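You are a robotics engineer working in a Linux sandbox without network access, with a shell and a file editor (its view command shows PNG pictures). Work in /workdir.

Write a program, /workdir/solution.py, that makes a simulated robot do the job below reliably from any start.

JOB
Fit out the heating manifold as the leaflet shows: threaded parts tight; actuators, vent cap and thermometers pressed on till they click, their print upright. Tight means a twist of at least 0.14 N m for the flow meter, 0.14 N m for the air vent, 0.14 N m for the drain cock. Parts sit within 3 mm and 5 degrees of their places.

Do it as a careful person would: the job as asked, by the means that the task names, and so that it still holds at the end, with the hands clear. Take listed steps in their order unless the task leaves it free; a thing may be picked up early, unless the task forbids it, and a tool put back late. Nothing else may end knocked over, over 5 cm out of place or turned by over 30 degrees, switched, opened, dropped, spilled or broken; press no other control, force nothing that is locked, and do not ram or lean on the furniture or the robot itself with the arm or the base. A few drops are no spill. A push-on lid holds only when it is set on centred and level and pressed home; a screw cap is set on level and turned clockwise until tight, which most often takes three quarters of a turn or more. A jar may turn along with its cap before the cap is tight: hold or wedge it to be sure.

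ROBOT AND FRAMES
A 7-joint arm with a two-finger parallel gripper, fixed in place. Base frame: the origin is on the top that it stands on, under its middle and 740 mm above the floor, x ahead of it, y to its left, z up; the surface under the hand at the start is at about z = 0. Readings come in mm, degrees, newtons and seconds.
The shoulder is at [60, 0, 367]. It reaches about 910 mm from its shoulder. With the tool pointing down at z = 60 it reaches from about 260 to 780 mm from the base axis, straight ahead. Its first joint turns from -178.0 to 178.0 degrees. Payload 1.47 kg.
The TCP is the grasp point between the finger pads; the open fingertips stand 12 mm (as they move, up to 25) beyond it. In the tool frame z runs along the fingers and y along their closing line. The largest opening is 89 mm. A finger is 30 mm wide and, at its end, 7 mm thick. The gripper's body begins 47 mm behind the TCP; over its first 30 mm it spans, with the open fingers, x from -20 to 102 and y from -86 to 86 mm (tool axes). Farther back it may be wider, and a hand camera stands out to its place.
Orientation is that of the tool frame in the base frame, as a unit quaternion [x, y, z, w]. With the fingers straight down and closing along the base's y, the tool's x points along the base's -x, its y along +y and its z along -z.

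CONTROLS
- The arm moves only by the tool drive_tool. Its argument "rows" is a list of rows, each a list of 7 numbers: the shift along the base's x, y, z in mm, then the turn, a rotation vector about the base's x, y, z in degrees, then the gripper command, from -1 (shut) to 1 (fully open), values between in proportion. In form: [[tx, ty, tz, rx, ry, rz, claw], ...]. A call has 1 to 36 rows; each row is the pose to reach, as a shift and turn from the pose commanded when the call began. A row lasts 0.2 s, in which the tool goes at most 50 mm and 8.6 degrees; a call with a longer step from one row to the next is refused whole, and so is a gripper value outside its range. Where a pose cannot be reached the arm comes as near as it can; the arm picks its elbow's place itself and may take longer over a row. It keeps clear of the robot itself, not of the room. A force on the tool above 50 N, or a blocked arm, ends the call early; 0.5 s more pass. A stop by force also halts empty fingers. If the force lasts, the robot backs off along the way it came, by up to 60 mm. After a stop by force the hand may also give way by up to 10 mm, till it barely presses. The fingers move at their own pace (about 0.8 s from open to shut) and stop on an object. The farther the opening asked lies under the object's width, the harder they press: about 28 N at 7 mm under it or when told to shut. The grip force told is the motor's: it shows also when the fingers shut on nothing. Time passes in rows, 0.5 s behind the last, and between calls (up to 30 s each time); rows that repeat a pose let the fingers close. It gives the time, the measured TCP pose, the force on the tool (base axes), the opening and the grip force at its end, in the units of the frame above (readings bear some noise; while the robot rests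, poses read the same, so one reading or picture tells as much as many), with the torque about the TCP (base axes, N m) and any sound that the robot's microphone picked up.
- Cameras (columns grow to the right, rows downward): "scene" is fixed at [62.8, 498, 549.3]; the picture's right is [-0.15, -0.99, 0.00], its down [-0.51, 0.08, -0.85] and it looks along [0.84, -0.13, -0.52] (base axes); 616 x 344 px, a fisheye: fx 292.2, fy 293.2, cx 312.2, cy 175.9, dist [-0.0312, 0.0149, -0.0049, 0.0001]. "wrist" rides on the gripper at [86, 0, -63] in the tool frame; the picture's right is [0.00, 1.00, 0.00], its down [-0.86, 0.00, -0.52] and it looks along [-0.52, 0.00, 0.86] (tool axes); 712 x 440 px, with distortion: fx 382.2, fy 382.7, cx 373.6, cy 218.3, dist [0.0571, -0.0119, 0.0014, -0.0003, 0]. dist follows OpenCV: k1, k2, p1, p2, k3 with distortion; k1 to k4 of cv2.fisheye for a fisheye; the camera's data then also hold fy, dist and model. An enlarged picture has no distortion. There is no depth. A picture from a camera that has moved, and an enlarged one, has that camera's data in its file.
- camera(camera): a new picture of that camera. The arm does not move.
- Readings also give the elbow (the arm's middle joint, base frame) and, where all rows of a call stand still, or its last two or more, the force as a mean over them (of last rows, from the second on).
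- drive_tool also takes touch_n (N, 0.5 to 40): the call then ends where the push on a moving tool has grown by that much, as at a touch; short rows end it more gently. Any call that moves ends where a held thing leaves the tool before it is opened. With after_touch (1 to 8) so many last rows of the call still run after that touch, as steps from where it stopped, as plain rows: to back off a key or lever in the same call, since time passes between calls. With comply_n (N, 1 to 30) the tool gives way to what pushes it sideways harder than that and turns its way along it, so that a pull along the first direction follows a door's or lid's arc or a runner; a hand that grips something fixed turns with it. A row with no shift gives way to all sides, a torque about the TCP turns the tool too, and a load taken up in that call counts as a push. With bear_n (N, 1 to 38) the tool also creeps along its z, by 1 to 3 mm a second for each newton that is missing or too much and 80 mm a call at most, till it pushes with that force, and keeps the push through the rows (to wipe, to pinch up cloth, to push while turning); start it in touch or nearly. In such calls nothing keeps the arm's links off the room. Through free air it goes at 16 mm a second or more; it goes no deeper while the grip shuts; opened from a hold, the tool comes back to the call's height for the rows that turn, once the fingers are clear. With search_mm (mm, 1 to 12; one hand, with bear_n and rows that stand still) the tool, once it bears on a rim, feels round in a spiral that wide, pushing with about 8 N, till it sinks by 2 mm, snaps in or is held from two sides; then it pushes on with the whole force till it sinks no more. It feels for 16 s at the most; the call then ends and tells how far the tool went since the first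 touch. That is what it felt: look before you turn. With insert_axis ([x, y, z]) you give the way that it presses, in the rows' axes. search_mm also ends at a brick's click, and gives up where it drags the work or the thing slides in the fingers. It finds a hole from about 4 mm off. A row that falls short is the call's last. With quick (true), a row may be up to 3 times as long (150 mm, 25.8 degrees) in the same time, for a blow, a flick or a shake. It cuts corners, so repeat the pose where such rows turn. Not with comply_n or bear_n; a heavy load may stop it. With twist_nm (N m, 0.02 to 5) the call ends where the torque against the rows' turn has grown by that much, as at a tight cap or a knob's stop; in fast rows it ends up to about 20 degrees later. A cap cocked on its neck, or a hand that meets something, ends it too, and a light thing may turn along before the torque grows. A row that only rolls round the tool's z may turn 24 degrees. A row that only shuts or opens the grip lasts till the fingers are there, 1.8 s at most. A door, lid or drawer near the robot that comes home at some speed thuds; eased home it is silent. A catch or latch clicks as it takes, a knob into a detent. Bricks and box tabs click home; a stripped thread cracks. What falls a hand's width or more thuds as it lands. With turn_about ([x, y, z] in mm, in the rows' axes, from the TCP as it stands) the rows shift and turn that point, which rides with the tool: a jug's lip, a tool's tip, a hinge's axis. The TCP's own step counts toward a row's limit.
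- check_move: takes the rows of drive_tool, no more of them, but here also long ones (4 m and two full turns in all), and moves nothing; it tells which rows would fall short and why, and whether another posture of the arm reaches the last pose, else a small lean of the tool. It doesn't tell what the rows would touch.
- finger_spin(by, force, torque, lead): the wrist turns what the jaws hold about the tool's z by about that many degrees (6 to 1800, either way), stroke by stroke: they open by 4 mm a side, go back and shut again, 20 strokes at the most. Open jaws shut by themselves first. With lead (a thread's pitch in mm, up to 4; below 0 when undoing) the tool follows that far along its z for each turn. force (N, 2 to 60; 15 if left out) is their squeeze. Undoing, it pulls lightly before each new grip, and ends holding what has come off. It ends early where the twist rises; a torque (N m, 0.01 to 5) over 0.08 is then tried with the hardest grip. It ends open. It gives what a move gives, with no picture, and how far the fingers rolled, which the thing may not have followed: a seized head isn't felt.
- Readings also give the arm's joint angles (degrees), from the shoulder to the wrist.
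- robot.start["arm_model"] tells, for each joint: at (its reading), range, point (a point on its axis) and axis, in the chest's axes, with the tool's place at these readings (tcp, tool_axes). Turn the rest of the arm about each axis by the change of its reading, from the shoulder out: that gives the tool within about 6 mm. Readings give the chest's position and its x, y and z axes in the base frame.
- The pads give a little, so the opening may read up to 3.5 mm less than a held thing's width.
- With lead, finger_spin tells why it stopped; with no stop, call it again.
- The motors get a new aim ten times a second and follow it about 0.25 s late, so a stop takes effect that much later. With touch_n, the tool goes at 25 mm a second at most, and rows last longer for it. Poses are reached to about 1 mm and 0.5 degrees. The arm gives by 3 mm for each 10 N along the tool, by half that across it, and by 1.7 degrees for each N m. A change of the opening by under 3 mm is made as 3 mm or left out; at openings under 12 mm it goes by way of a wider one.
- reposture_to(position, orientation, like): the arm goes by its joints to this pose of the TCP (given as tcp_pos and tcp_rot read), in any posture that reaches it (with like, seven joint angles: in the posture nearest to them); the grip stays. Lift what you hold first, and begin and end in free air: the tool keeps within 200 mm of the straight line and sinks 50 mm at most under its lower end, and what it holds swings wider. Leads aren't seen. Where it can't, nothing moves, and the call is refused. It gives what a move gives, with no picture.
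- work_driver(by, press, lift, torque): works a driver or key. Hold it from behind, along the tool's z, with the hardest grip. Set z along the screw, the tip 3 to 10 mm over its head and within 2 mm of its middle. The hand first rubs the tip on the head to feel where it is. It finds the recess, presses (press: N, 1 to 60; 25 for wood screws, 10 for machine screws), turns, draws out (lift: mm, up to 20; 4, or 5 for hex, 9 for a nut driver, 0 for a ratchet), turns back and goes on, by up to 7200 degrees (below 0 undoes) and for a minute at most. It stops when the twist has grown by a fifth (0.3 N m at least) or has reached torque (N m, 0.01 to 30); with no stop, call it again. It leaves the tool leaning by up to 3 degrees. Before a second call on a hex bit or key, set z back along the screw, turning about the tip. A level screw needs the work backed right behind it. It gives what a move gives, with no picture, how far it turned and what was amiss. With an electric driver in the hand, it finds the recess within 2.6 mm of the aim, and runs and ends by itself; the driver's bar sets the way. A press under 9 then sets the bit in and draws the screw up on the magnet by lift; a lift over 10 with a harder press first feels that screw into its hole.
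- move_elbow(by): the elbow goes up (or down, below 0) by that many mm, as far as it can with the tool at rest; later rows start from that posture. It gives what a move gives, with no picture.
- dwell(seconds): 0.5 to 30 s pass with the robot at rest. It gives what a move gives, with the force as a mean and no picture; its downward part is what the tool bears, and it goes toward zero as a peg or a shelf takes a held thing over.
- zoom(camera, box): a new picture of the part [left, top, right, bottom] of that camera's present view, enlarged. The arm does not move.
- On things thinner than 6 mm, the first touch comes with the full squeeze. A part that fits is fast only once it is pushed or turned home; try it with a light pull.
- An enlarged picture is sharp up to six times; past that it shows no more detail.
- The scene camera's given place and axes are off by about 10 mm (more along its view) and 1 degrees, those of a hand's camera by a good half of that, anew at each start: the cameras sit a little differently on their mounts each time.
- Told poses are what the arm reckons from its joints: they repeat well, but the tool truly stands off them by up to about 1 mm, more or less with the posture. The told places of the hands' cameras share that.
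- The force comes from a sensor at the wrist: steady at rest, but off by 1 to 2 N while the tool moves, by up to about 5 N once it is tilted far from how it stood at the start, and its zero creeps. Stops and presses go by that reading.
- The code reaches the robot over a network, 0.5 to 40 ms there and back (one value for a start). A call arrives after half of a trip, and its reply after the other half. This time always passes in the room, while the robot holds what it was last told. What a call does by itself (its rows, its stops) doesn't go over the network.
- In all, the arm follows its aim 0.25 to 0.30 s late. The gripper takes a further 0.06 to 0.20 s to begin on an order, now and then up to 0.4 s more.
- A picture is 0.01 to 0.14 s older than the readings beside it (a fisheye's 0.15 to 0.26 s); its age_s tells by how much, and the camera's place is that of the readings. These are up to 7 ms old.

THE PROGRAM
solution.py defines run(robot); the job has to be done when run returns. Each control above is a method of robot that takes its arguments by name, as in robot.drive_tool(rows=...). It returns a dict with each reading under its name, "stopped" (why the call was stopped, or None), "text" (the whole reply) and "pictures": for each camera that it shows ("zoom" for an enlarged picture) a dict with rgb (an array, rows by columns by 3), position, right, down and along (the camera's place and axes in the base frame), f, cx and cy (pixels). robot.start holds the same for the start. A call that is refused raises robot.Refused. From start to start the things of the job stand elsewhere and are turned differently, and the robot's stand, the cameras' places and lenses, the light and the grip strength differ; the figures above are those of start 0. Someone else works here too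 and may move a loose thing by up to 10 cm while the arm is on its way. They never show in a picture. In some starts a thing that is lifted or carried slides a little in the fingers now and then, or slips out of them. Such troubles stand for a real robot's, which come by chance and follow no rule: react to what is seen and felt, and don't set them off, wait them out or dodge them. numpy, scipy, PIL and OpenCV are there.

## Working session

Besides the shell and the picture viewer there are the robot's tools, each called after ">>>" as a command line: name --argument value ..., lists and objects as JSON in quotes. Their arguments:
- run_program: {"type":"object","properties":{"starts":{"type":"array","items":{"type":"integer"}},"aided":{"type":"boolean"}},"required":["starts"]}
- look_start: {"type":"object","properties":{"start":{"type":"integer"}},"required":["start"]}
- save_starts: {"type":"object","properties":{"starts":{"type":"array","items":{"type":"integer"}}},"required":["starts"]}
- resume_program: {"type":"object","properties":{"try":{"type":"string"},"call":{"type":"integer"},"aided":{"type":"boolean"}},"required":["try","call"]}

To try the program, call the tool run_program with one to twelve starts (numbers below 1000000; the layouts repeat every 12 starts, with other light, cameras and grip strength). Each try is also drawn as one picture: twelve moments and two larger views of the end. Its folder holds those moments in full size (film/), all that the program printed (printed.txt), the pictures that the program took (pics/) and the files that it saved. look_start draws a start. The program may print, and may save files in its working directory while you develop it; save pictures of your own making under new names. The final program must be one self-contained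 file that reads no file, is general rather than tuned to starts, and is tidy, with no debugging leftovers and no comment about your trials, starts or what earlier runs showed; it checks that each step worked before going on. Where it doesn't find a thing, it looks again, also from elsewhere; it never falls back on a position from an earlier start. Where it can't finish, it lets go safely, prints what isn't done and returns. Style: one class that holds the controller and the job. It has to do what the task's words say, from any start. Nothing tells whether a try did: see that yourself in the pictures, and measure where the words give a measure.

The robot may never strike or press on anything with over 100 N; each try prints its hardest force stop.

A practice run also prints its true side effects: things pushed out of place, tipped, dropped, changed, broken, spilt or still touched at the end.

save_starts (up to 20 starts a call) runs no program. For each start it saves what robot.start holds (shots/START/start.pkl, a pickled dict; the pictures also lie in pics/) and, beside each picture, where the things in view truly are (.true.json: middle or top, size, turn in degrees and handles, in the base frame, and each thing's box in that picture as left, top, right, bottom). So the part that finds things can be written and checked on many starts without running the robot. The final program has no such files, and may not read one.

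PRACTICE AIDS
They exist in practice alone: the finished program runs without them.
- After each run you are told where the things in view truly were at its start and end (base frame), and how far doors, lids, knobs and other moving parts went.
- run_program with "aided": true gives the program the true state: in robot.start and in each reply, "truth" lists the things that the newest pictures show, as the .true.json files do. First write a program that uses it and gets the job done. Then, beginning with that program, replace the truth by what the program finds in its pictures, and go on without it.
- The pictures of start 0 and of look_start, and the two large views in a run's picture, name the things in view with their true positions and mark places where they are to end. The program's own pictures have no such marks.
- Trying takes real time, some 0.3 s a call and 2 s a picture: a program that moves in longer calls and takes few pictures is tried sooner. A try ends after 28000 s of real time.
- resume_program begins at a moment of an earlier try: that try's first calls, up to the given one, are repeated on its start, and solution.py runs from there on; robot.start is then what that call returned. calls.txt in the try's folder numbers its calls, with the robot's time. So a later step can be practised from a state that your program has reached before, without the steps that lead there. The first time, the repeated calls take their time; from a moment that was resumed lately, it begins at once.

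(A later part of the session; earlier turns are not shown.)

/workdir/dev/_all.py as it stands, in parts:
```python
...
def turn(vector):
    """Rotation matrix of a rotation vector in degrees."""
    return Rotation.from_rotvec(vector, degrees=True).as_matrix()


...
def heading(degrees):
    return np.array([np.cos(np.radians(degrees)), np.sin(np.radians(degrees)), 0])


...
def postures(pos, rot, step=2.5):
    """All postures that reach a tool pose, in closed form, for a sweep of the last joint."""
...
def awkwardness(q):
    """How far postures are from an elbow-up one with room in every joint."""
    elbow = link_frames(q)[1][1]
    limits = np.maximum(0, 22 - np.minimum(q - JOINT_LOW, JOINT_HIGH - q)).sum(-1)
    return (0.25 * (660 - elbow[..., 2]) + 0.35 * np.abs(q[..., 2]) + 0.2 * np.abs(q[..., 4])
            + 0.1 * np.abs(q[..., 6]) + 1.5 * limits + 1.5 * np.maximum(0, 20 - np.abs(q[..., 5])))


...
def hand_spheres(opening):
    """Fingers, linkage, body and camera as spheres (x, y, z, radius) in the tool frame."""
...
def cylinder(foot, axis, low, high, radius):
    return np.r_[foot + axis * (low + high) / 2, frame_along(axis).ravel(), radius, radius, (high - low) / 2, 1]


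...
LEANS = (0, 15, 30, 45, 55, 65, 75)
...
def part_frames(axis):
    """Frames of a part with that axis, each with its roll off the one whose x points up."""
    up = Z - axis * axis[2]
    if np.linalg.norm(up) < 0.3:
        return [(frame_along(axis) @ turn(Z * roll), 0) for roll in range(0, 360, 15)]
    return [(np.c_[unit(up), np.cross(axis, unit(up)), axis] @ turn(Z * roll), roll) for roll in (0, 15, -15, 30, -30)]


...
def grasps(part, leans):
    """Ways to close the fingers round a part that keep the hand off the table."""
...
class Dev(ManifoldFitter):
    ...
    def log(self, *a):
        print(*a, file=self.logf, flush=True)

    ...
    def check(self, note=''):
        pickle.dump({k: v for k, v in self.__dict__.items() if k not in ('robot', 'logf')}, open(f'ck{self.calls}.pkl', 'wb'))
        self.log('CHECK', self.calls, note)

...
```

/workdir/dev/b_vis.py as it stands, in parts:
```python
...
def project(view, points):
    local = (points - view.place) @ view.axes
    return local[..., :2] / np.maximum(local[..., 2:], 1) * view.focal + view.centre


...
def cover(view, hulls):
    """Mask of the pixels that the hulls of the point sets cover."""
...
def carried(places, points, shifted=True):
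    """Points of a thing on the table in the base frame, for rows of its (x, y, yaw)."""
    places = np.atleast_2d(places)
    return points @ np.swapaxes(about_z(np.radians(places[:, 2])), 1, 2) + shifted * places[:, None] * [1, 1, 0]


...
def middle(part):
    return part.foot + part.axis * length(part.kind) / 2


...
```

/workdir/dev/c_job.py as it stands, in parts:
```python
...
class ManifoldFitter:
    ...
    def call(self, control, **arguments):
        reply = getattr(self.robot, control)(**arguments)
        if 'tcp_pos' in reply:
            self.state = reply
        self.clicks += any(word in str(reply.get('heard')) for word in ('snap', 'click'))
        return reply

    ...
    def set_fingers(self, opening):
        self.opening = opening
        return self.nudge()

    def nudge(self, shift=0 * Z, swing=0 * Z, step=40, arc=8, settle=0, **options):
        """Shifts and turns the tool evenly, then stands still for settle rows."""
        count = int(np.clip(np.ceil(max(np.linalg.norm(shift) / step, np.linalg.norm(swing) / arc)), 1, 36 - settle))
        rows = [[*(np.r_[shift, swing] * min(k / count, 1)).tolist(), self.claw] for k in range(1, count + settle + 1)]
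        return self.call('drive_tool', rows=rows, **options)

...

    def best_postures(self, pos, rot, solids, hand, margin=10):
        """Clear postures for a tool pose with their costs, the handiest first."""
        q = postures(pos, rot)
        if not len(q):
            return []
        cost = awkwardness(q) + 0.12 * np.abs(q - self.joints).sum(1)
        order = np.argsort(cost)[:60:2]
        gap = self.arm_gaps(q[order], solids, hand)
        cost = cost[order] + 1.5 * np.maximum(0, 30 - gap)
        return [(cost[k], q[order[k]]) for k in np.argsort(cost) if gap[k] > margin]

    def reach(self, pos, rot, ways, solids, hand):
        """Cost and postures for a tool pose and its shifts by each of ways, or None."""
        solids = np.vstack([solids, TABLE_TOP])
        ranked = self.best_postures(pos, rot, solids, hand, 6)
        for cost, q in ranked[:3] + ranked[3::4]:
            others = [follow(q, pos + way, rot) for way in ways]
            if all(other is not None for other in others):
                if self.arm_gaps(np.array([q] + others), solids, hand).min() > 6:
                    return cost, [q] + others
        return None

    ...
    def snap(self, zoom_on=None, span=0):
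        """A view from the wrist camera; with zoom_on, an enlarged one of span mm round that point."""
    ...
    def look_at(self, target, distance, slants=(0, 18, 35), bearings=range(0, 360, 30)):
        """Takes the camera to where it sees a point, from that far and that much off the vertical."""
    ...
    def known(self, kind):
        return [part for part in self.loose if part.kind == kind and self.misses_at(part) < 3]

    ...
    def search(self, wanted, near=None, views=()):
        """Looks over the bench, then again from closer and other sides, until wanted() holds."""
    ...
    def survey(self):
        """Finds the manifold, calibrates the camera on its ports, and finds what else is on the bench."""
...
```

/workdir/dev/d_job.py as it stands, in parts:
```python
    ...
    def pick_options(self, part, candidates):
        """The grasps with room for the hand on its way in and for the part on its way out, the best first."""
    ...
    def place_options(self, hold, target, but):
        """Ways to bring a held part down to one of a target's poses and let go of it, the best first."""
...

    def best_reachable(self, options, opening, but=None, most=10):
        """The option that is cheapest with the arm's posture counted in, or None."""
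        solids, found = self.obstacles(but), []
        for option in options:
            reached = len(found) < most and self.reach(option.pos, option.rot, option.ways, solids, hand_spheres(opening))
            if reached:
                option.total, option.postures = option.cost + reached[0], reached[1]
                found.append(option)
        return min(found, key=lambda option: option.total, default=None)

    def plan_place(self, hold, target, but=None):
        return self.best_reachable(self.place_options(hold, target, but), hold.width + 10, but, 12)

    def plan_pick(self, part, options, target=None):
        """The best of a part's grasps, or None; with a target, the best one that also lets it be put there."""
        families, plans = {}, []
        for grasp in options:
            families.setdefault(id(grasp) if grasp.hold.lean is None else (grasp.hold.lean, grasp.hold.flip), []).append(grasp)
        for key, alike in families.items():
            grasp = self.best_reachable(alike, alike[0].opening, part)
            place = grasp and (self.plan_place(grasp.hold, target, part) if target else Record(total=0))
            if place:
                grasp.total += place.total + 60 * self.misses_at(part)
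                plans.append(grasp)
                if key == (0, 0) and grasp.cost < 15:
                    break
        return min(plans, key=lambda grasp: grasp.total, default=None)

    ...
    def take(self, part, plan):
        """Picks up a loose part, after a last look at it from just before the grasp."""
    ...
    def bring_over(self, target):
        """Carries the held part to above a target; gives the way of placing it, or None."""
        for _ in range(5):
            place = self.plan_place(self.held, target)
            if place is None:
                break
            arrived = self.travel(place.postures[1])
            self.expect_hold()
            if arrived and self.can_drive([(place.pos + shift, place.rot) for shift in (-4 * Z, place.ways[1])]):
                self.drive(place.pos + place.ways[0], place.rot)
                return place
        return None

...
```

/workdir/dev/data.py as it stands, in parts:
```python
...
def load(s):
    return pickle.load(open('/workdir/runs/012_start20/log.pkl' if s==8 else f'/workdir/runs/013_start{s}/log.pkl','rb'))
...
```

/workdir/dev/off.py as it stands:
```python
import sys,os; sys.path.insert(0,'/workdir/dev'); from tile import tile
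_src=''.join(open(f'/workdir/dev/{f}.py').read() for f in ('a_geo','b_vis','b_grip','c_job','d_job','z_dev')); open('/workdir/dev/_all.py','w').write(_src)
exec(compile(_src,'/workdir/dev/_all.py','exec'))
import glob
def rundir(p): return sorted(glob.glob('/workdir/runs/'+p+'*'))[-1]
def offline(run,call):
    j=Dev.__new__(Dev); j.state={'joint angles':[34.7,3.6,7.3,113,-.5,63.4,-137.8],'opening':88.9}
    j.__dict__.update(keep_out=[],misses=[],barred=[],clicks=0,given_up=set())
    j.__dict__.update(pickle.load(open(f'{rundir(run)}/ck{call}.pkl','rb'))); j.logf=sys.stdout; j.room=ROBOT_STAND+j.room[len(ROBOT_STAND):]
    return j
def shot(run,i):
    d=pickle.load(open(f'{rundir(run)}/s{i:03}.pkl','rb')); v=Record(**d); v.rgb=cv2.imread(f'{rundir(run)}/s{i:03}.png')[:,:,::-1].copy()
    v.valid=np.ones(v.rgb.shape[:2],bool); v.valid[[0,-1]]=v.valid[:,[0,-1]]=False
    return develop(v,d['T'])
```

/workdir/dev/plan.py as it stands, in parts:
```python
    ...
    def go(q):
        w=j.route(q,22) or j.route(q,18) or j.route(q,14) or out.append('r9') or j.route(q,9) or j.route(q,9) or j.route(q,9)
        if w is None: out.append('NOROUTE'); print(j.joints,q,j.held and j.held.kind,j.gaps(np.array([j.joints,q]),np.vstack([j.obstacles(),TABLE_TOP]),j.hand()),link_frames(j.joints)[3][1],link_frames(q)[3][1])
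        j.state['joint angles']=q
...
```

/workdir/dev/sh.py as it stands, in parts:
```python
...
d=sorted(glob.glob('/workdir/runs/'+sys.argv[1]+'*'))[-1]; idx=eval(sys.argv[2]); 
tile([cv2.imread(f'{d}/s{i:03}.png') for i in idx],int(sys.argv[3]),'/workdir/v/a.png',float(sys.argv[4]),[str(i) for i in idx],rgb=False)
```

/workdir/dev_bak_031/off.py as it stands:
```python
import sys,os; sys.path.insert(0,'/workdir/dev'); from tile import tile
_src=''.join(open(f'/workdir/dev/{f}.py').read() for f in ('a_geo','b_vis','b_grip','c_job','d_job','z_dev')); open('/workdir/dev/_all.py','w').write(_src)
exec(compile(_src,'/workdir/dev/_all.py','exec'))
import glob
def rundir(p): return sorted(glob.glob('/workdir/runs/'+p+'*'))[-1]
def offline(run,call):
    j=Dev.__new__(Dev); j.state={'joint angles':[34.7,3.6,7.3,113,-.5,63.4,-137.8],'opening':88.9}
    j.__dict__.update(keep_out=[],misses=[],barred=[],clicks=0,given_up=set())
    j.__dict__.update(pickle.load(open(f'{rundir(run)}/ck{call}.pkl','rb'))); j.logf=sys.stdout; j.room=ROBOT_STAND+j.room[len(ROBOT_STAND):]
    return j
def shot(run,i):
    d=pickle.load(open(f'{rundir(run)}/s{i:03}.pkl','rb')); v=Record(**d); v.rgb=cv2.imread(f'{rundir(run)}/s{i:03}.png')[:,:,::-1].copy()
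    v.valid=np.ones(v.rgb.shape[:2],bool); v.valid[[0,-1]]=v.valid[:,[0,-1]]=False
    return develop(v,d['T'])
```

```bash
cd /workdir; export OMP_NUM_THREADS=1; python3 - <<'E'
s=open('dev/c_job.py').read()
s=s.replace('''    def best_postures(self, pos, rot, solids, hand, margin=10):
        """Clear postures for a tool pose with their costs, the handiest first."""
        q = postures(pos, rot)
        if not len(q):
            return []
        cost = awkwardness(q) + 0.12 * np.abs(q - self.joints).sum(1)
''','''    def best_postures(self, pos, rot, solids, hand, margin=10, loaded_at=None):
        """Clear postures for a tool pose with their costs, the handiest first; a load should not have far to go."""
        q = postures(pos, rot)
        if not len(q):
            return []
        cost = awkwardness(q) + np.abs(0.12 * (q - self.joints) if loaded_at is None else 0.3 * (q - loaded_at)).sum(1)
''')
s=s.replace('''    def reach(self, pos, rot, ways, solids, hand):''','''    def reach(self, pos, rot, ways, solids, hand, loaded_at):''')
s=s.replace("ranked = self.best_postures(pos, rot, solids, hand, 6)","ranked = self.best_postures(pos, rot, solids, hand, 6, loaded_at)")
open('dev/c_job.py','w').write(s)
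s=open('dev/d_job.py').read()
s=s.replace('''    def best_reachable(self, options, opening, but=None, most=10):''','''    def best_reachable(self, options, opening, but=None, most=10, loaded_at=None):''')
s=s.replace("option.ways, solids, hand_spheres(opening))","option.ways, solids, hand_spheres(opening), loaded_at)")
s=s.replace('''    def plan_place(self, hold, target, but=None):
        return self.best_reachable(self.place_options(hold, target, but), hold.width + 10, but, 12)
''','''    def plan_place(self, hold, target, loaded_at, but=None):
        return self.best_reachable(self.place_options(hold, target, but), hold.width + 10, but, 24, loaded_at)
''')
s=s.replace("self.plan_place(grasp.hold, target, part)","self.plan_place(grasp.hold, target, grasp.postures[2], part)")
s=s.replace("place = self.plan_place(self.held, target)","place = self.plan_place(self.held, target, self.joints)")
open('dev/d_job.py','w').write(s)
E
cat dev/plan.py
cat > dev/e9.py <<'E'


def run(robot):
    j = Dev(robot); j.survey(); rng = np.random.default_rng(int(abs(j.manifold[1] + 7 * j.mount[0] * 100)))
    out = []; seen = []; j.check('surveyed')
    for step in [j.steps[k] for k in rng.permutation(17)]:
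        try:
            parts = j.known(step.kind)
            plans = [(p, j.plan_pick(p, j.pick_options(p, grasps(p, LEANS)))) for p in parts]
            plans = [(p, pl) for p, pl in plans if pl]
            if not plans: continue
            j.take(*min(plans, key=lambda x: x[1].total))
            others = [middle(p) for p in j.loose if p.kind == step.kind] + [c for k, c in seen if k == step.kind]
            for _ in range(12):
                mode = rng.choice(['holder', 'holder', 'edge', 'edge', 'bars', 'bars', 'side'])
                h = j.holders[rng.integers(len(j.holders))]
                if mode == 'holder': at = h[:3] + h[3:12].reshape(3, 3) @ np.r_[rng.uniform(-.7, .7, 2) * h[12:14], 28]
                elif mode == 'edge':
                    e = rng.uniform(-1, 1, 2); e /= np.abs(e).max(); at = h[:3] + h[3:12].reshape(3, 3) @ np.r_[e * h[12:14], 28]
                elif mode == 'bars': at = carried(j.manifold, np.array([[rng.uniform(-55, 55), rng.uniform(-150, 150), 100]]))[0, 0]
                else: at = carried(j.manifold, np.array([[rng.choice([-88, 88]), rng.choice([-90, 90]) + rng.uniform(-25, 25), 60]]))[0, 0]
                if any(np.linalg.norm((at - c)[:2]) < 45 for _, c in seen): continue
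                axes = [Z] if rng.random() < .5 else [heading(b) for b in range(0, 360, 45)]
                target = Record(poses=[(f, at + Z * 15 * (a[2] < .5)) for a in axes for f, _ in part_frames(a)], rise=15)
                if j.plan_place(j.held, target, j.joints) and j.bring_over(target): break
            j.held = None; j.set_fingers(88); j.call('dwell', seconds=2); j.nudge(Z * 60)
            first = j.shots + 1; T = []
            for b in (0, 1):
                if T: break
                v = j.look_at(at * [1, 1, 0] + Z * 12, 300, (0, 18, 35), range(180 * b, 180 * b + 360 - 180 * b, 30)) or j.snap()
                T = [t for t in j.last_truth if step.kind in t['name'] and all(np.linalg.norm(np.array(t['centre']) - c) > 8 for c in others)]
            if not T:
                j.log('DROP', step.kind, at, 'LOST'); continue
            t = min(T, key=lambda t: np.linalg.norm(np.array(t['centre']) - at)); c = np.array(t['centre'], float)
            local = turn(-Z * j.manifold[2]) @ (c - j.manifold * [1, 1, 0])
            j.log('DROP', step.kind, mode, at, 'to', c, 'local', local, 'tilt', t['tilt'])
            seen.append((step.kind, c)); mid = j.shots + 1
            for b in (0, 120, 240): j.look_at(c + Z * 8, 190, (25, 15, 35, 5), range(b - 30, b + 31, 30))
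            j.room = j.room + [cylinder(c, Z, -10, 15, 18)]
            out.append((step.kind, t, first, mid, j.shots)); pickle.dump(out, open('drops.pkl', 'wb'))
        except (Trouble, robot.Refused) as e:
            j.log('TROUBLE', e); j.held = None; j.set_fingers(88); j.nudge(Z * 50)
E
./m e9
```

```text
# offline plan of the whole job on the 12 layouts
exec(open('/workdir/dev/off.py').read())
_v=open('/workdir/dev/vt.py').read().split('\n'); exec(_v[0]); exec('\n'.join(_v[2:]))
def world(s):
    f=f'/workdir/dev/world{s}.pkl'
    j=offline('015',29)
    if not os.path.exists(f):
        L,V,pl,lf,H,TR=scene(s)
        j.manifold=pl; j.loose=[]; j.fitted=[]
        j.room=ROBOT_STAND + bench_solids(pl) + manifold_solids(pl) + leaflet_solids(lf)+[holder_solid(h) for h in H]
        for v in V: j.note_parts(v)
        def err(p): return min([np.linalg.norm(middle(p)[:2]-t['centre'][:2]) for t in TR if t['name']==p.kind]+[999])
        print(s,'found',len(j.loose),'false',[(p.kind,middle(p).round()) for p in j.loose if err(p)>8],'missing',j.missing(),'err',np.mean([err(p) for p in j.loose if err(p)<8]))
        pickle.dump((pl,lf,H,[p for p in j.loose if err(p)<8 or len(j.known(p.kind))<=j.to_fit(p.kind)]),open(f,'wb'))
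    pl,lf,H,j.loose=pickle.load(open(f,'rb')); j.manifold=pl; j.fitted=[]
    j.room=ROBOT_STAND + bench_solids(pl) + manifold_solids(pl) + leaflet_solids(lf)+[holder_solid(h) for h in H]
    return j
def simulate(s):
    j=world(s); out=[]; j.state["tcp_pos"]=[400,0,300]
    def go(q):
        w=j.route(q,22) or j.route(q,18) or j.route(q,14) or out.append('r9') or j.route(q,9) or j.route(q,9) or j.route(q,9)
        if w is None: out.append('NOROUTE'); print(j.joints,q,j.held and j.held.kind,j.gaps(np.array([j.joints,q]),np.vstack([j.obstacles(),TABLE_TOP]),j.hand()),link_frames(j.joints)[3][1],link_frames(q)[3][1])
        j.state['joint angles']=q
    j.travel=lambda q: go(q) or True; j.can_drive=lambda p: True; j.check=j.log=lambda *a:0
    def drag(part):
        out.append(f'DRAG({part.kind})'); j.forget(part); part.foot=j.port(7)*[1,1,0]-heading(j.manifold[2])*90+heading(j.manifold[2]+90)*100+Z*part.foot[2]; j.loose.append(part); return True
    j.drag=drag
    j.set_fingers=lambda o: j.state.update(opening=o)
    def take(part,plan):
        j.set_fingers(plan.opening); go(plan.postures[1]); j.forget(part); j.held=plan.hold; j.state.update({'opening':plan.hold.width,'joint angles':plan.postures[2]})
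        out.append(f'{plan.hold.lean}/{plan.hold.flip}:{plan.cost:.0f},{plan.total:.0f}')
    def put_down(ts):
        for t in ts:
            p=j.plan_place(j.held,t)
            if p: break
        go(p.postures[1]); j.loose.append(Record(kind=j.held.kind,foot=p.foot,axis=p.frame[:,2],tilt=t.tilt,trust=0)); out.append(f'ASIDE({j.held.kind},{t.tilt})'); j.held=None; j.state['joint angles']=p.postures[2]
    j.take=take; j.put_down=put_down; j.search=lambda *a:False
    steps=j.steps=[Record(kind=k,port=p,part=None) for k,p in STEPS]; t0=time.time()
    j.make_room()
    for st in steps:
        out.append('| '+st.kind.split()[-1][:4]); fit=FITS[st.kind]
        st.part=Record(kind=st.kind,foot=j.port(st.port)+Z*fit.home,axis=Z)
        try:
            j.fetch(st); p=j.plan_place(j.held,j.port_target(st)); go(p.postures[1]); j.held=None; j.state['joint angles']=p.postures[2]
        except Trouble as e: out.append('!!'+str(e))
        j.fitted.append(st.part)
        try:
            if fit.finish in('screw','dial'):
                z=j.stand_over(st.part.foot,[hold_of(st.kind,*x) for x in UPRIGHT_FIRST],GRIPS[st.kind].width+(15 if fit.finish=='screw' else 10),SWEEPS); out.append(f's{z.sweep}'+(f'L{z.hold.lean}' if z.hold.lean else ''))
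            z=j.stand_over(st.part.foot,[touch_of(fit.top,fit.straddle,*x) for x in (SLANTED_FIRST if fit.finish=='dial' else UPRIGHT_FIRST)],fit.straddle); out.extend([f'tL{z.hold.lean}']*bool(z.hold.lean))
        except Trouble as e: out.append('!!'+str(e))
    print(s,f'{time.time()-t0:.0f}s',' '.join(out),flush=True)
if __name__=='__main__':
    for s in sys.argv[1:]: simulate(int(s))
```

>>> run_program --starts '[12,16,13]' --aided true

```text
start 12: the program ran to its end; ended at 521 s after 371 calls; force stops 0; side effects: none; picture: runs/036_start12/film.png
truly, at the start (base frame, mm): lock ring middle [566.0, 417.0, 7.0], turned -12.0 degrees; valve insert middle [329.0, 147.0, 15.0], turned 22.0 degrees; lock ring middle [320.0, 212.0, 7.0], turned -158.0 degrees; valve insert middle [291.0, -116.0, 15.0], turned 86.0 degrees; lock ring middle [672.0, 67.0, 7.0], turned 129.0 degrees; valve insert middle [134.0, -345.0, 15.0], turned -1.0 degrees; flow meter middle [467.0, 241.0, 11.0], turned 13.0 degrees; valve actuator middle [351.0, -157.0, 20.0], turned -147.0 degrees; flow meter middle [349.0, 351.0, 11.0], turned -56.0 degrees; valve actuator middle [12.0, -241.0, 20.0], turned -67.0 degrees; flow meter middle [592.0, 62.0, 11.0], turned 97.0 degrees; valve actuator middle [325.0, -241.0, 20.0], turned -59.0 degrees; red thermometer middle [404.0, 37.0, 15.0], turned 21.0 degrees; blue thermometer middle [190.0, -308.0, 15.0], turned -145.0 degrees; air vent middle [549.0, 156.0, 17.0], turned -50.0 degrees; drain cock middle [436.0, 429.0, 14.0], turned 170.0 degrees
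truly, at the end (base frame, mm): lock ring middle [610.0, 298.0, 14.0], turned -21.0 degrees; valve insert middle [169.0, 37.0, 10.0], turned -37.0 degrees; lock ring middle [532.0, 164.0, 15.0], turned -120.0 degrees; valve insert middle [308.0, -124.0, 10.0], turned 69.0 degrees; lock ring middle [448.0, 71.0, 10.0], turned 70.0 degrees; valve insert middle [607.0, 202.0, 27.0], turned 102.0 degrees; flow meter middle [674.0, 252.0, 23.0], turned -44.0 degrees; valve actuator middle [351.0, -157.0, 20.0], turned -147.0 degrees; flow meter middle [625.0, 5.0, 11.0], turned -23.0 degrees; valve actuator middle [449.0, -151.0, 20.0], turned -173.0 degrees; flow meter middle [592.0, 62.0, 11.0], turned 97.0 degrees; valve actuator middle [570.0, 162.0, 20.0], turned -107.0 degrees; red thermometer middle [404.0, 37.0, 15.0], turned 21.0 degrees; blue thermometer middle [137.0, -85.0, 12.0], turned -4.0 degrees; air vent middle [290.0, -69.0, 17.0], turned -49.0 degrees; vent cap middle [204.0, -123.0, 23.0], turned -158.0 degrees

start 16: the program ran to its end; ended at 577 s after 413 calls; force stops 0; side effects: none; picture: runs/036_start16/film.png
truly, at the start (base frame, mm): lock ring middle [374.0, 563.0, 7.0], turned 87.0 degrees; valve insert middle [215.0, -259.0, 15.0], turned -55.0 degrees; lock ring middle [161.0, 531.0, 7.0], turned -127.0 degrees; valve insert middle [408.0, -6.0, 15.0], turned -171.0 degrees; lock ring middle [285.0, 392.0, 7.0], turned -3.0 degrees; valve insert middle [517.0, -204.0, 15.0], turned 146.0 degrees; flow meter middle [14.0, 472.0, 11.0], turned 5.0 degrees; valve actuator middle [448.0, -125.0, 20.0], turned 14.0 degrees; flow meter middle [161.0, 618.0, 11.0], turned -92.0 degrees; valve actuator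 middle [141.0, -255.0, 20.0], turned -123.0 degrees; flow meter middle [383.0, 390.0, 11.0], turned 125.0 degrees; valve actuator middle [348.0, -211.0, 27.0], turned -95.0 degrees; red thermometer middle [376.0, 118.0, 15.0], turned -105.0 degrees; blue thermometer middle [335.0, -6.0, 15.0], turned 6.0 degrees; air vent middle [123.0, 369.0, 17.0], turned 121.0 degrees; vent cap middle [419.0, 668.0, 7.0], turned -50.0 degrees
truly, at the end (base frame, mm):

start 13: the program ran to its end; ended at 590 s after 417 calls; force stops 0; side effects: none; picture: runs/036_start13/film.png
truly, at the start (base frame, mm): lock ring middle [660.0, 201.0, 7.0], turned -86.0 degrees; valve insert middle [107.0, -468.0, 15.0], turned 148.0 degrees; lock ring middle [575.0, 282.0, 7.0], turned -37.0 degrees; valve insert middle [155.0, -243.0, 15.0], turned -32.0 degrees; lock ring middle [287.0, 58.0, 7.0], turned -70.0 degrees; valve insert middle [104.0, -538.0, 15.0], turned 168.0 degrees; flow meter middle [443.0, 203.0, 11.0], turned 75.0 degrees; flow meter middle [289.0, 272.0, 11.0], turned -77.0 degrees; valve actuator middle [215.0, -389.0, 20.0], turned -78.0 degrees; flow meter middle [328.0, 219.0, 11.0], turned 60.0 degrees; valve actuator middle [256.0, -295.0, 20.0], turned -148.0 degrees; red thermometer middle [91.0, -372.0, 15.0], turned -91.0 degrees; air vent middle [388.0, 84.0, 17.0], turned 152.0 degrees; vent cap middle [448.0, -52.0, 7.0], turned -167.0 degrees; drain cock middle [194.0, 238.0, 14.0], turned -169.0 degrees; leaflet middle [484.0, -281.0, 133.0], turned -135.0 degrees
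truly, at the end (base frame, mm): lock ring middle [293.0, -62.0, 9.0], turned 35.0 degrees; valve insert middle [59.0, -397.0, 10.0], turned 62.0 degrees; lock ring middle [49.0, -306.0, 23.0], turned -154.0 degrees; valve insert middle [155.0, -243.0, 15.0], turned -32.0 degrees; lock ring middle [340.0, -32.0, 10.0], turned 176.0 degrees; valve insert middle [183.0, 89.0, 10.0], turned 143.0 degrees; flow meter middle [183.0, -194.0, 12.0], turned 151.0 degrees; flow meter middle [-13.0, -324.0, 47.0], turned 26.0 degrees; valve actuator middle [-6.0, -254.0, 36.0], turned 86.0 degrees; flow meter middle [429.0, 143.0, 11.0], turned 48.0 degrees; red thermometer middle [504.0, 122.0, 23.0], turned -3.0 degrees; blue thermometer middle [353.0, -10.0, 12.0], turned -88.0 degrees; air vent middle [381.0, 87.0, 17.0], turned 153.0 degrees; leaflet middle [484.0, -281.0, 133.0], turned -135.0 degrees; meter holder middle [511.0, 105.0, 6.0], turned -135.0 degrees; insert holder middle [18.0, -301.0, 8.0], turned -135.0 degrees
```

```bash
cd /workdir; export OMP_NUM_THREADS=1; for r in 12 16 13; do grep "DROP\|TROUBLE" runs/036_start$r/log.txt | cut -c1-150 | sed 's/\[[^]]*\] to/to/; s/  */ /g'; echo; done
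cat > dev/t.py <<'E'
exec(open('/workdir/dev/off.py').read())
T=[]
for run in ('036_start12','036_start16','036_start13'):
    for kind,t,first,mid,last in pickle.load(open(rundir(run)+'/drops.pkl','rb')):
        v=shot(run,mid if last>=mid else first); u=project(v,np.array(t['centre'],float)).astype(int)
        im=cv2.copyMakeBorder(v.rgb,100,100,100,100,cv2.BORDER_CONSTANT)[u[1]+10:u[1]+190,u[0]+10:u[0]+190].copy()
        if im.shape[:2]!=(180,180): im=np.zeros((180,180,3),np.uint8)
        cv2.putText(im,f"{len(T)} t{t['tilt']} z{t['centre'][2]}",(2,12),0,.45,(0,255,255),1); T.append(im)
while len(T)%8: T.append(0*T[0])
cv2.imwrite('/workdir/v/a.png',np.vstack([np.hstack(T[i:i+8]) for i in range(0,len(T),8)])[:,:,::-1])
E
python3 dev/t.py
```

```text
DROP air vent edge to [290. -69. 17.] local [ -12.7 -143.7 17. ] tilt 88
DROP flow meter bars to [625. 5. 11.] local [172.6 145. 11. ] tilt 96
DROP valve insert side to [169. 37. 10.] local [-173.3 -153.8 10. ] tilt 74
DROP flow meter edge to [674. 252. 23.] local [ 33.2 354.7 23. ] tilt 96
DROP drain cock edge to [199. -90. 30.] local [ -62.5 -222.7 30. ] tilt 87
DROP vent cap holder to [ 204. -123. 23.] local [ -35.7 -242.6 23. ] tilt 0
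DROP actuator bars to [570. 162. 20.] local [ 22.9 217.6 20. ] tilt 90
DROP valve insert holder to [607. 202. 27.] local [ 21. 272. 27.] tilt 0
DROP actuator bars to [ 449. -151. 20.] local [157.8 -89.7 20. ] tilt 91
DROP blue thermometer side to [137. -85. 12.] local [-110. -262.9 12. ] tilt 44
DROP lock ring bars to [532. 164. 15.] local [ -5.4 192.2 15. ] tilt 90
DROP lock ring bars to [448. 71. 10.] local [ 0.6 67. 10. ] tilt 10
DROP lock ring edge to [610. 298. 14.] local [-44.6 342.2 14. ] tilt 31

DROP flow meter holder to [ 327. -151. 11.] local [ 61. -350.5 11. ] tilt 96
DROP red thermometer edge to [327. 693. 15.] local [ 64.5 493.5 15. ] tilt 180
TROUBLE the actuator is not where it was
DROP valve insert edge to [278. 588. 22.] local [ 15.1 388.7 22. ] tilt 74
DROP lock ring [266.1 146.6 100. ] LOST
DROP lock ring [212.3 345.1 100. ] LOST
DROP actuator [352.9 124.7 60. ] LOST
DROP drain cock [ 238.7 -150.1 36. ] LOST
DROP flow meter [203.8 -13.6 36. ] LOST
DROP vent cap [210.8 50.2 100. ] LOST
DROP flow meter [176.1 298.5 60. ] LOST
DROP actuator [272.6 505.8 34. ] LOST
DROP valve insert bars to [289. 162. 10.] local [ 24.3 -37.3 10. ] tilt 75
DROP air vent bars to [263. 279. 56.] local [-1.2 79.8 56. ] tilt 82
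TROUBLE the valve insert is not where it was
DROP lock ring [280.7 -92.1 36. ] LOST
DROP blue thermometer [226.8 118.5 100. ] LOST

DROP vent cap edge to [570. 28. 8.] local [118. 322.9 8. ] tilt 90
DROP red thermometer holder to [503. 123. 23.] local [ 3.4 342.9 23. ] tilt 53
TROUBLE the valve insert slipped out of the fingers
TROUBLE a move was stopped: the held thing left the tool; the commanded pose is now the measured one
DROP blue thermometer bars to [354. -24. 12.] local [ 1.8 133.6 12. ] tilt 44
DROP lock ring bars to [339. -30. 10.] local [ -4.6 118.7 10. ] tilt 14
DROP valve insert side to [183. 89. 10.] local [-199.1 92.8 10. ] tilt 74
DROP lock ring holder to [ 49. -306. 23.] local [ -15. -281.5 23. ] tilt 0
DROP flow meter bars to [ 183. -194. 12.] local [ 0.8 -107.5 12. ] tilt 91
DROP flow meter holder to [ -13. -324. 47.] local [ -46.2 -338. 47. ] tilt 0
DROP actuator edge to [ -6. -254. 36.] local [ -90.7 -283.5 36. ] tilt 91
DROP valve insert edge to [ 59. -397. 10.] local [ 56.3 -338.8 10. ] tilt 74
DROP drain cock side to [ 331. -163. 14.] local [83.6 18.9 14. ] tilt 87
TROUBLE a move was stopped: the held thing left the tool; the commanded pose is now the measured one
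DROP lock ring bars to [293. -62. 9.] local [-14.6 63.6 9. ] tilt 172
```

View /workdir/v/a.png

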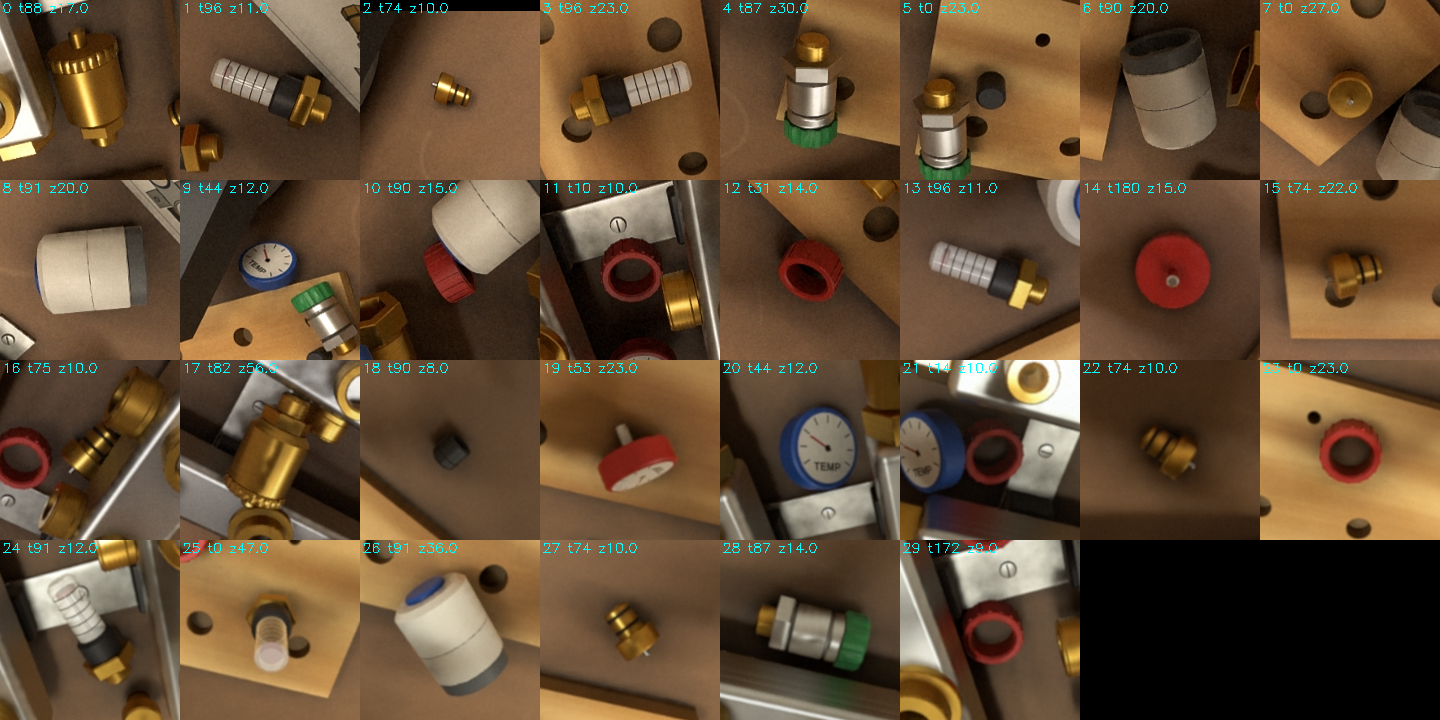

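View /workdir/runs/036_start16/film.png

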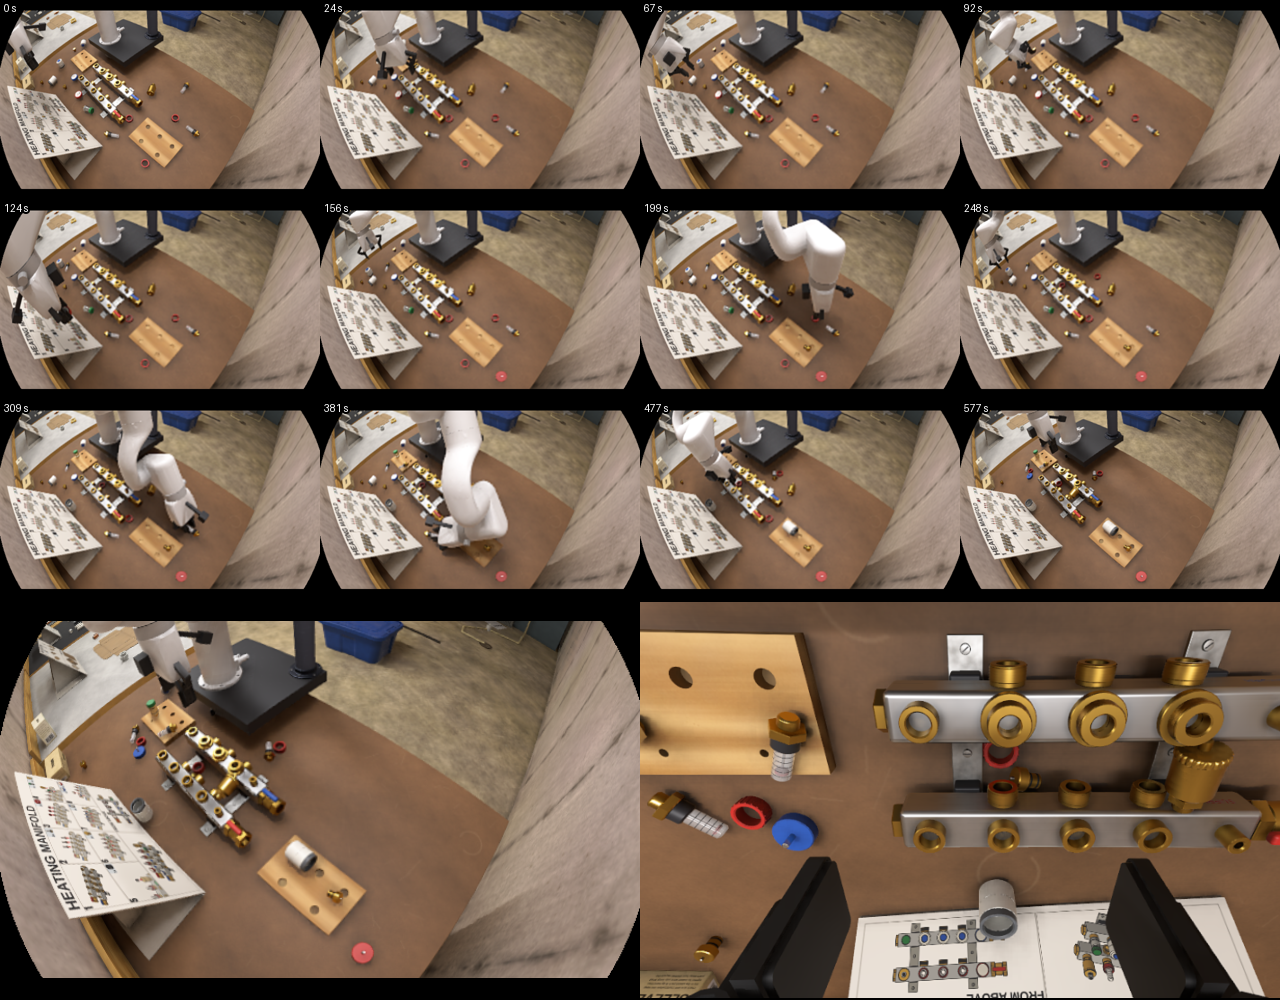

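```bash
cd /workdir; export OMP_NUM_THREADS=1
cat > dev/drops.py <<'E'
exec(open('/workdir/dev/off.py').read())
import re
def samples():
    n=0
    for run in ('036_start12','036_start16','036_start13'):
        j=offline(run,int(re.search(r'CHECK (\d+) surveyed',open(rundir(run)+'/log.txt').read())[1])); j.loose=[]
        for kind,t,first,mid,last in pickle.load(open(rundir(run)+'/drops.pkl','rb')):
            yield n,run,j,kind,t,mid-1,range(mid,last+1); n+=1
E
cat > dev/t.py <<'E'
exec(open('/workdir/dev/drops.py').read())
T=[]
for n,run,j,kind,t,over,close in samples():
    if n not in (3,7,15,4,5,26,25,19): continue
    for i in (over,close[1]):
        v=shot(run,i); u=project(v,np.array(t['centre'],float)).astype(int)
        logs=np.log(cv2.GaussianBlur(v.rgb.astype(np.float32),(0,0),.6)/np.float32(v.T)+.08)
        m=cover(v,map(corners,j.holders))&v.clear
        tones=np.dstack([logs[...,1],logs[...,0]-logs[...,1],logs[...,1]-logs[...,2]]); w=np.median(tones[m],0); print(n,(w*10).round(1),(np.percentile(tones[m][:,2],[5,95])*10).round(1))
        y=np.clip(128+(tones[...,2]-w[2])*200,0,255).astype(np.uint8)
        lab=np.array([[90,60,40],[255,200,0],[255,255,255],[0,0,0],[130,130,130],[255,0,0],[0,0,255],[0,255,0],[255,150,200]],np.uint8)[v.fits[:8].argmax(0)]
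        crop=lambda im: cv2.copyMakeBorder(im,100,100,100,100,cv2.BORDER_CONSTANT)[u[1]+25:u[1]+175,u[0]+25:u[0]+175]
        T+= [crop(v.rgb),crop(np.dstack([y]*3)),crop(lab)]
cv2.imwrite('/workdir/v/a.png',np.vstack([np.hstack(T[i:i+12]) for i in range(0,len(T),12)])[:,:,::-1])
E
python3 dev/t.py | paste - - - -
```

```text
3 [2.8 0.2 1.6] [0.5 2.5]	3 [2.5 0.3 1.7] [0.3 3.3]	4 [ 4.4 -0.3  1.5] [-0.4  2.2]	4 [ 2.7 -0.1  1.7] [-2.8  2.7]
5 [ 4.5 -0.2  1.4] [-0.3  2.2]	5 [ 3.9 -0.2  1.6] [-2.6  2.5]	7 [3.6 0.  1.5] [-1.2  2.3]	7 [1.6 0.3 1.7] [-1.   6.7]
15 [2.3 0.3 1.8] [1.  3.1]	15 [-0.1  0.5  2. ] [1.1 4.9]	19 [5.2 0.  1.3] [0. 2.]	19 [2.1 0.5 1.9] [-0.1  2.6]
25 [ 5.2 -0.2  1.3] [-0.5  2. ]	25 [3.1 0.1 1.7] [-0.3  2.8]	26 [ 5.2 -0.2  1.3] [-2.5  2.1]	26 [ 4.2 -0.1  1.6] [-2.2  3. ]
```

View /workdir/v/a.png

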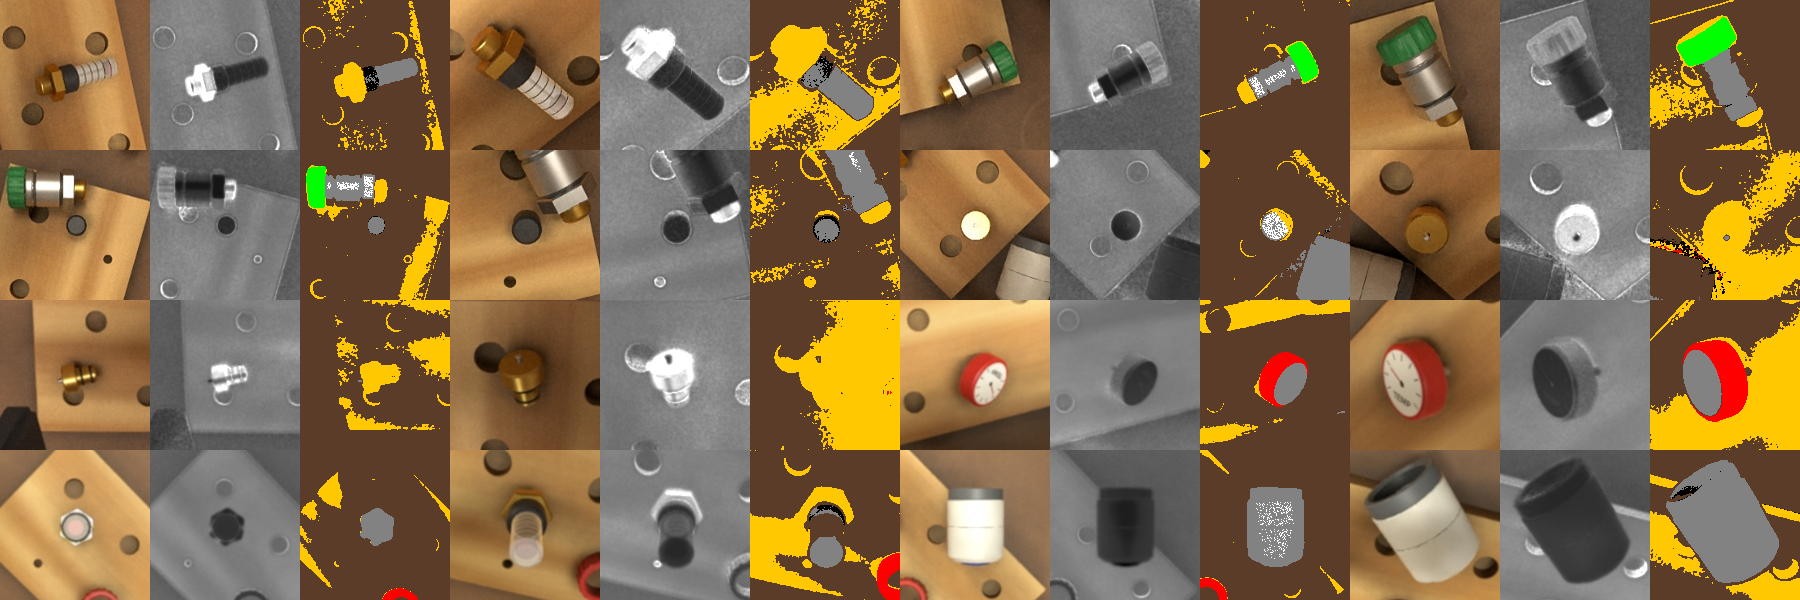

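```bash
cd /workdir; export OMP_NUM_THREADS=1; cat > dev/t.py <<'E'
exec(open('/workdir/dev/drops.py').read())
T=[]
for n,run,j,kind,t,over,close in samples():
    if n not in (11,29,21,23,12): continue
    for i in close:
        v=shot(run,i); u=project(v,np.array(t['centre'],float)).astype(int)
        im=cv2.resize(cv2.copyMakeBorder(v.rgb,100,100,100,100,cv2.BORDER_CONSTANT)[u[1]+55:u[1]+145,u[0]+55:u[0]+145],(300,300),interpolation=cv2.INTER_CUBIC)
        im=np.clip(im*1.5,0,255).astype(np.uint8); cv2.putText(im,f"{n} t{t['tilt']}",(2,14),0,.5,(0,255,255),1); T.append(im)
cv2.imwrite('/workdir/v/a.png',np.hstack([np.vstack(T[i:i+3]) for i in range(0,len(T),3)])[:,:,::-1])
E
python3 dev/t.py
```

```text
(no output)
```

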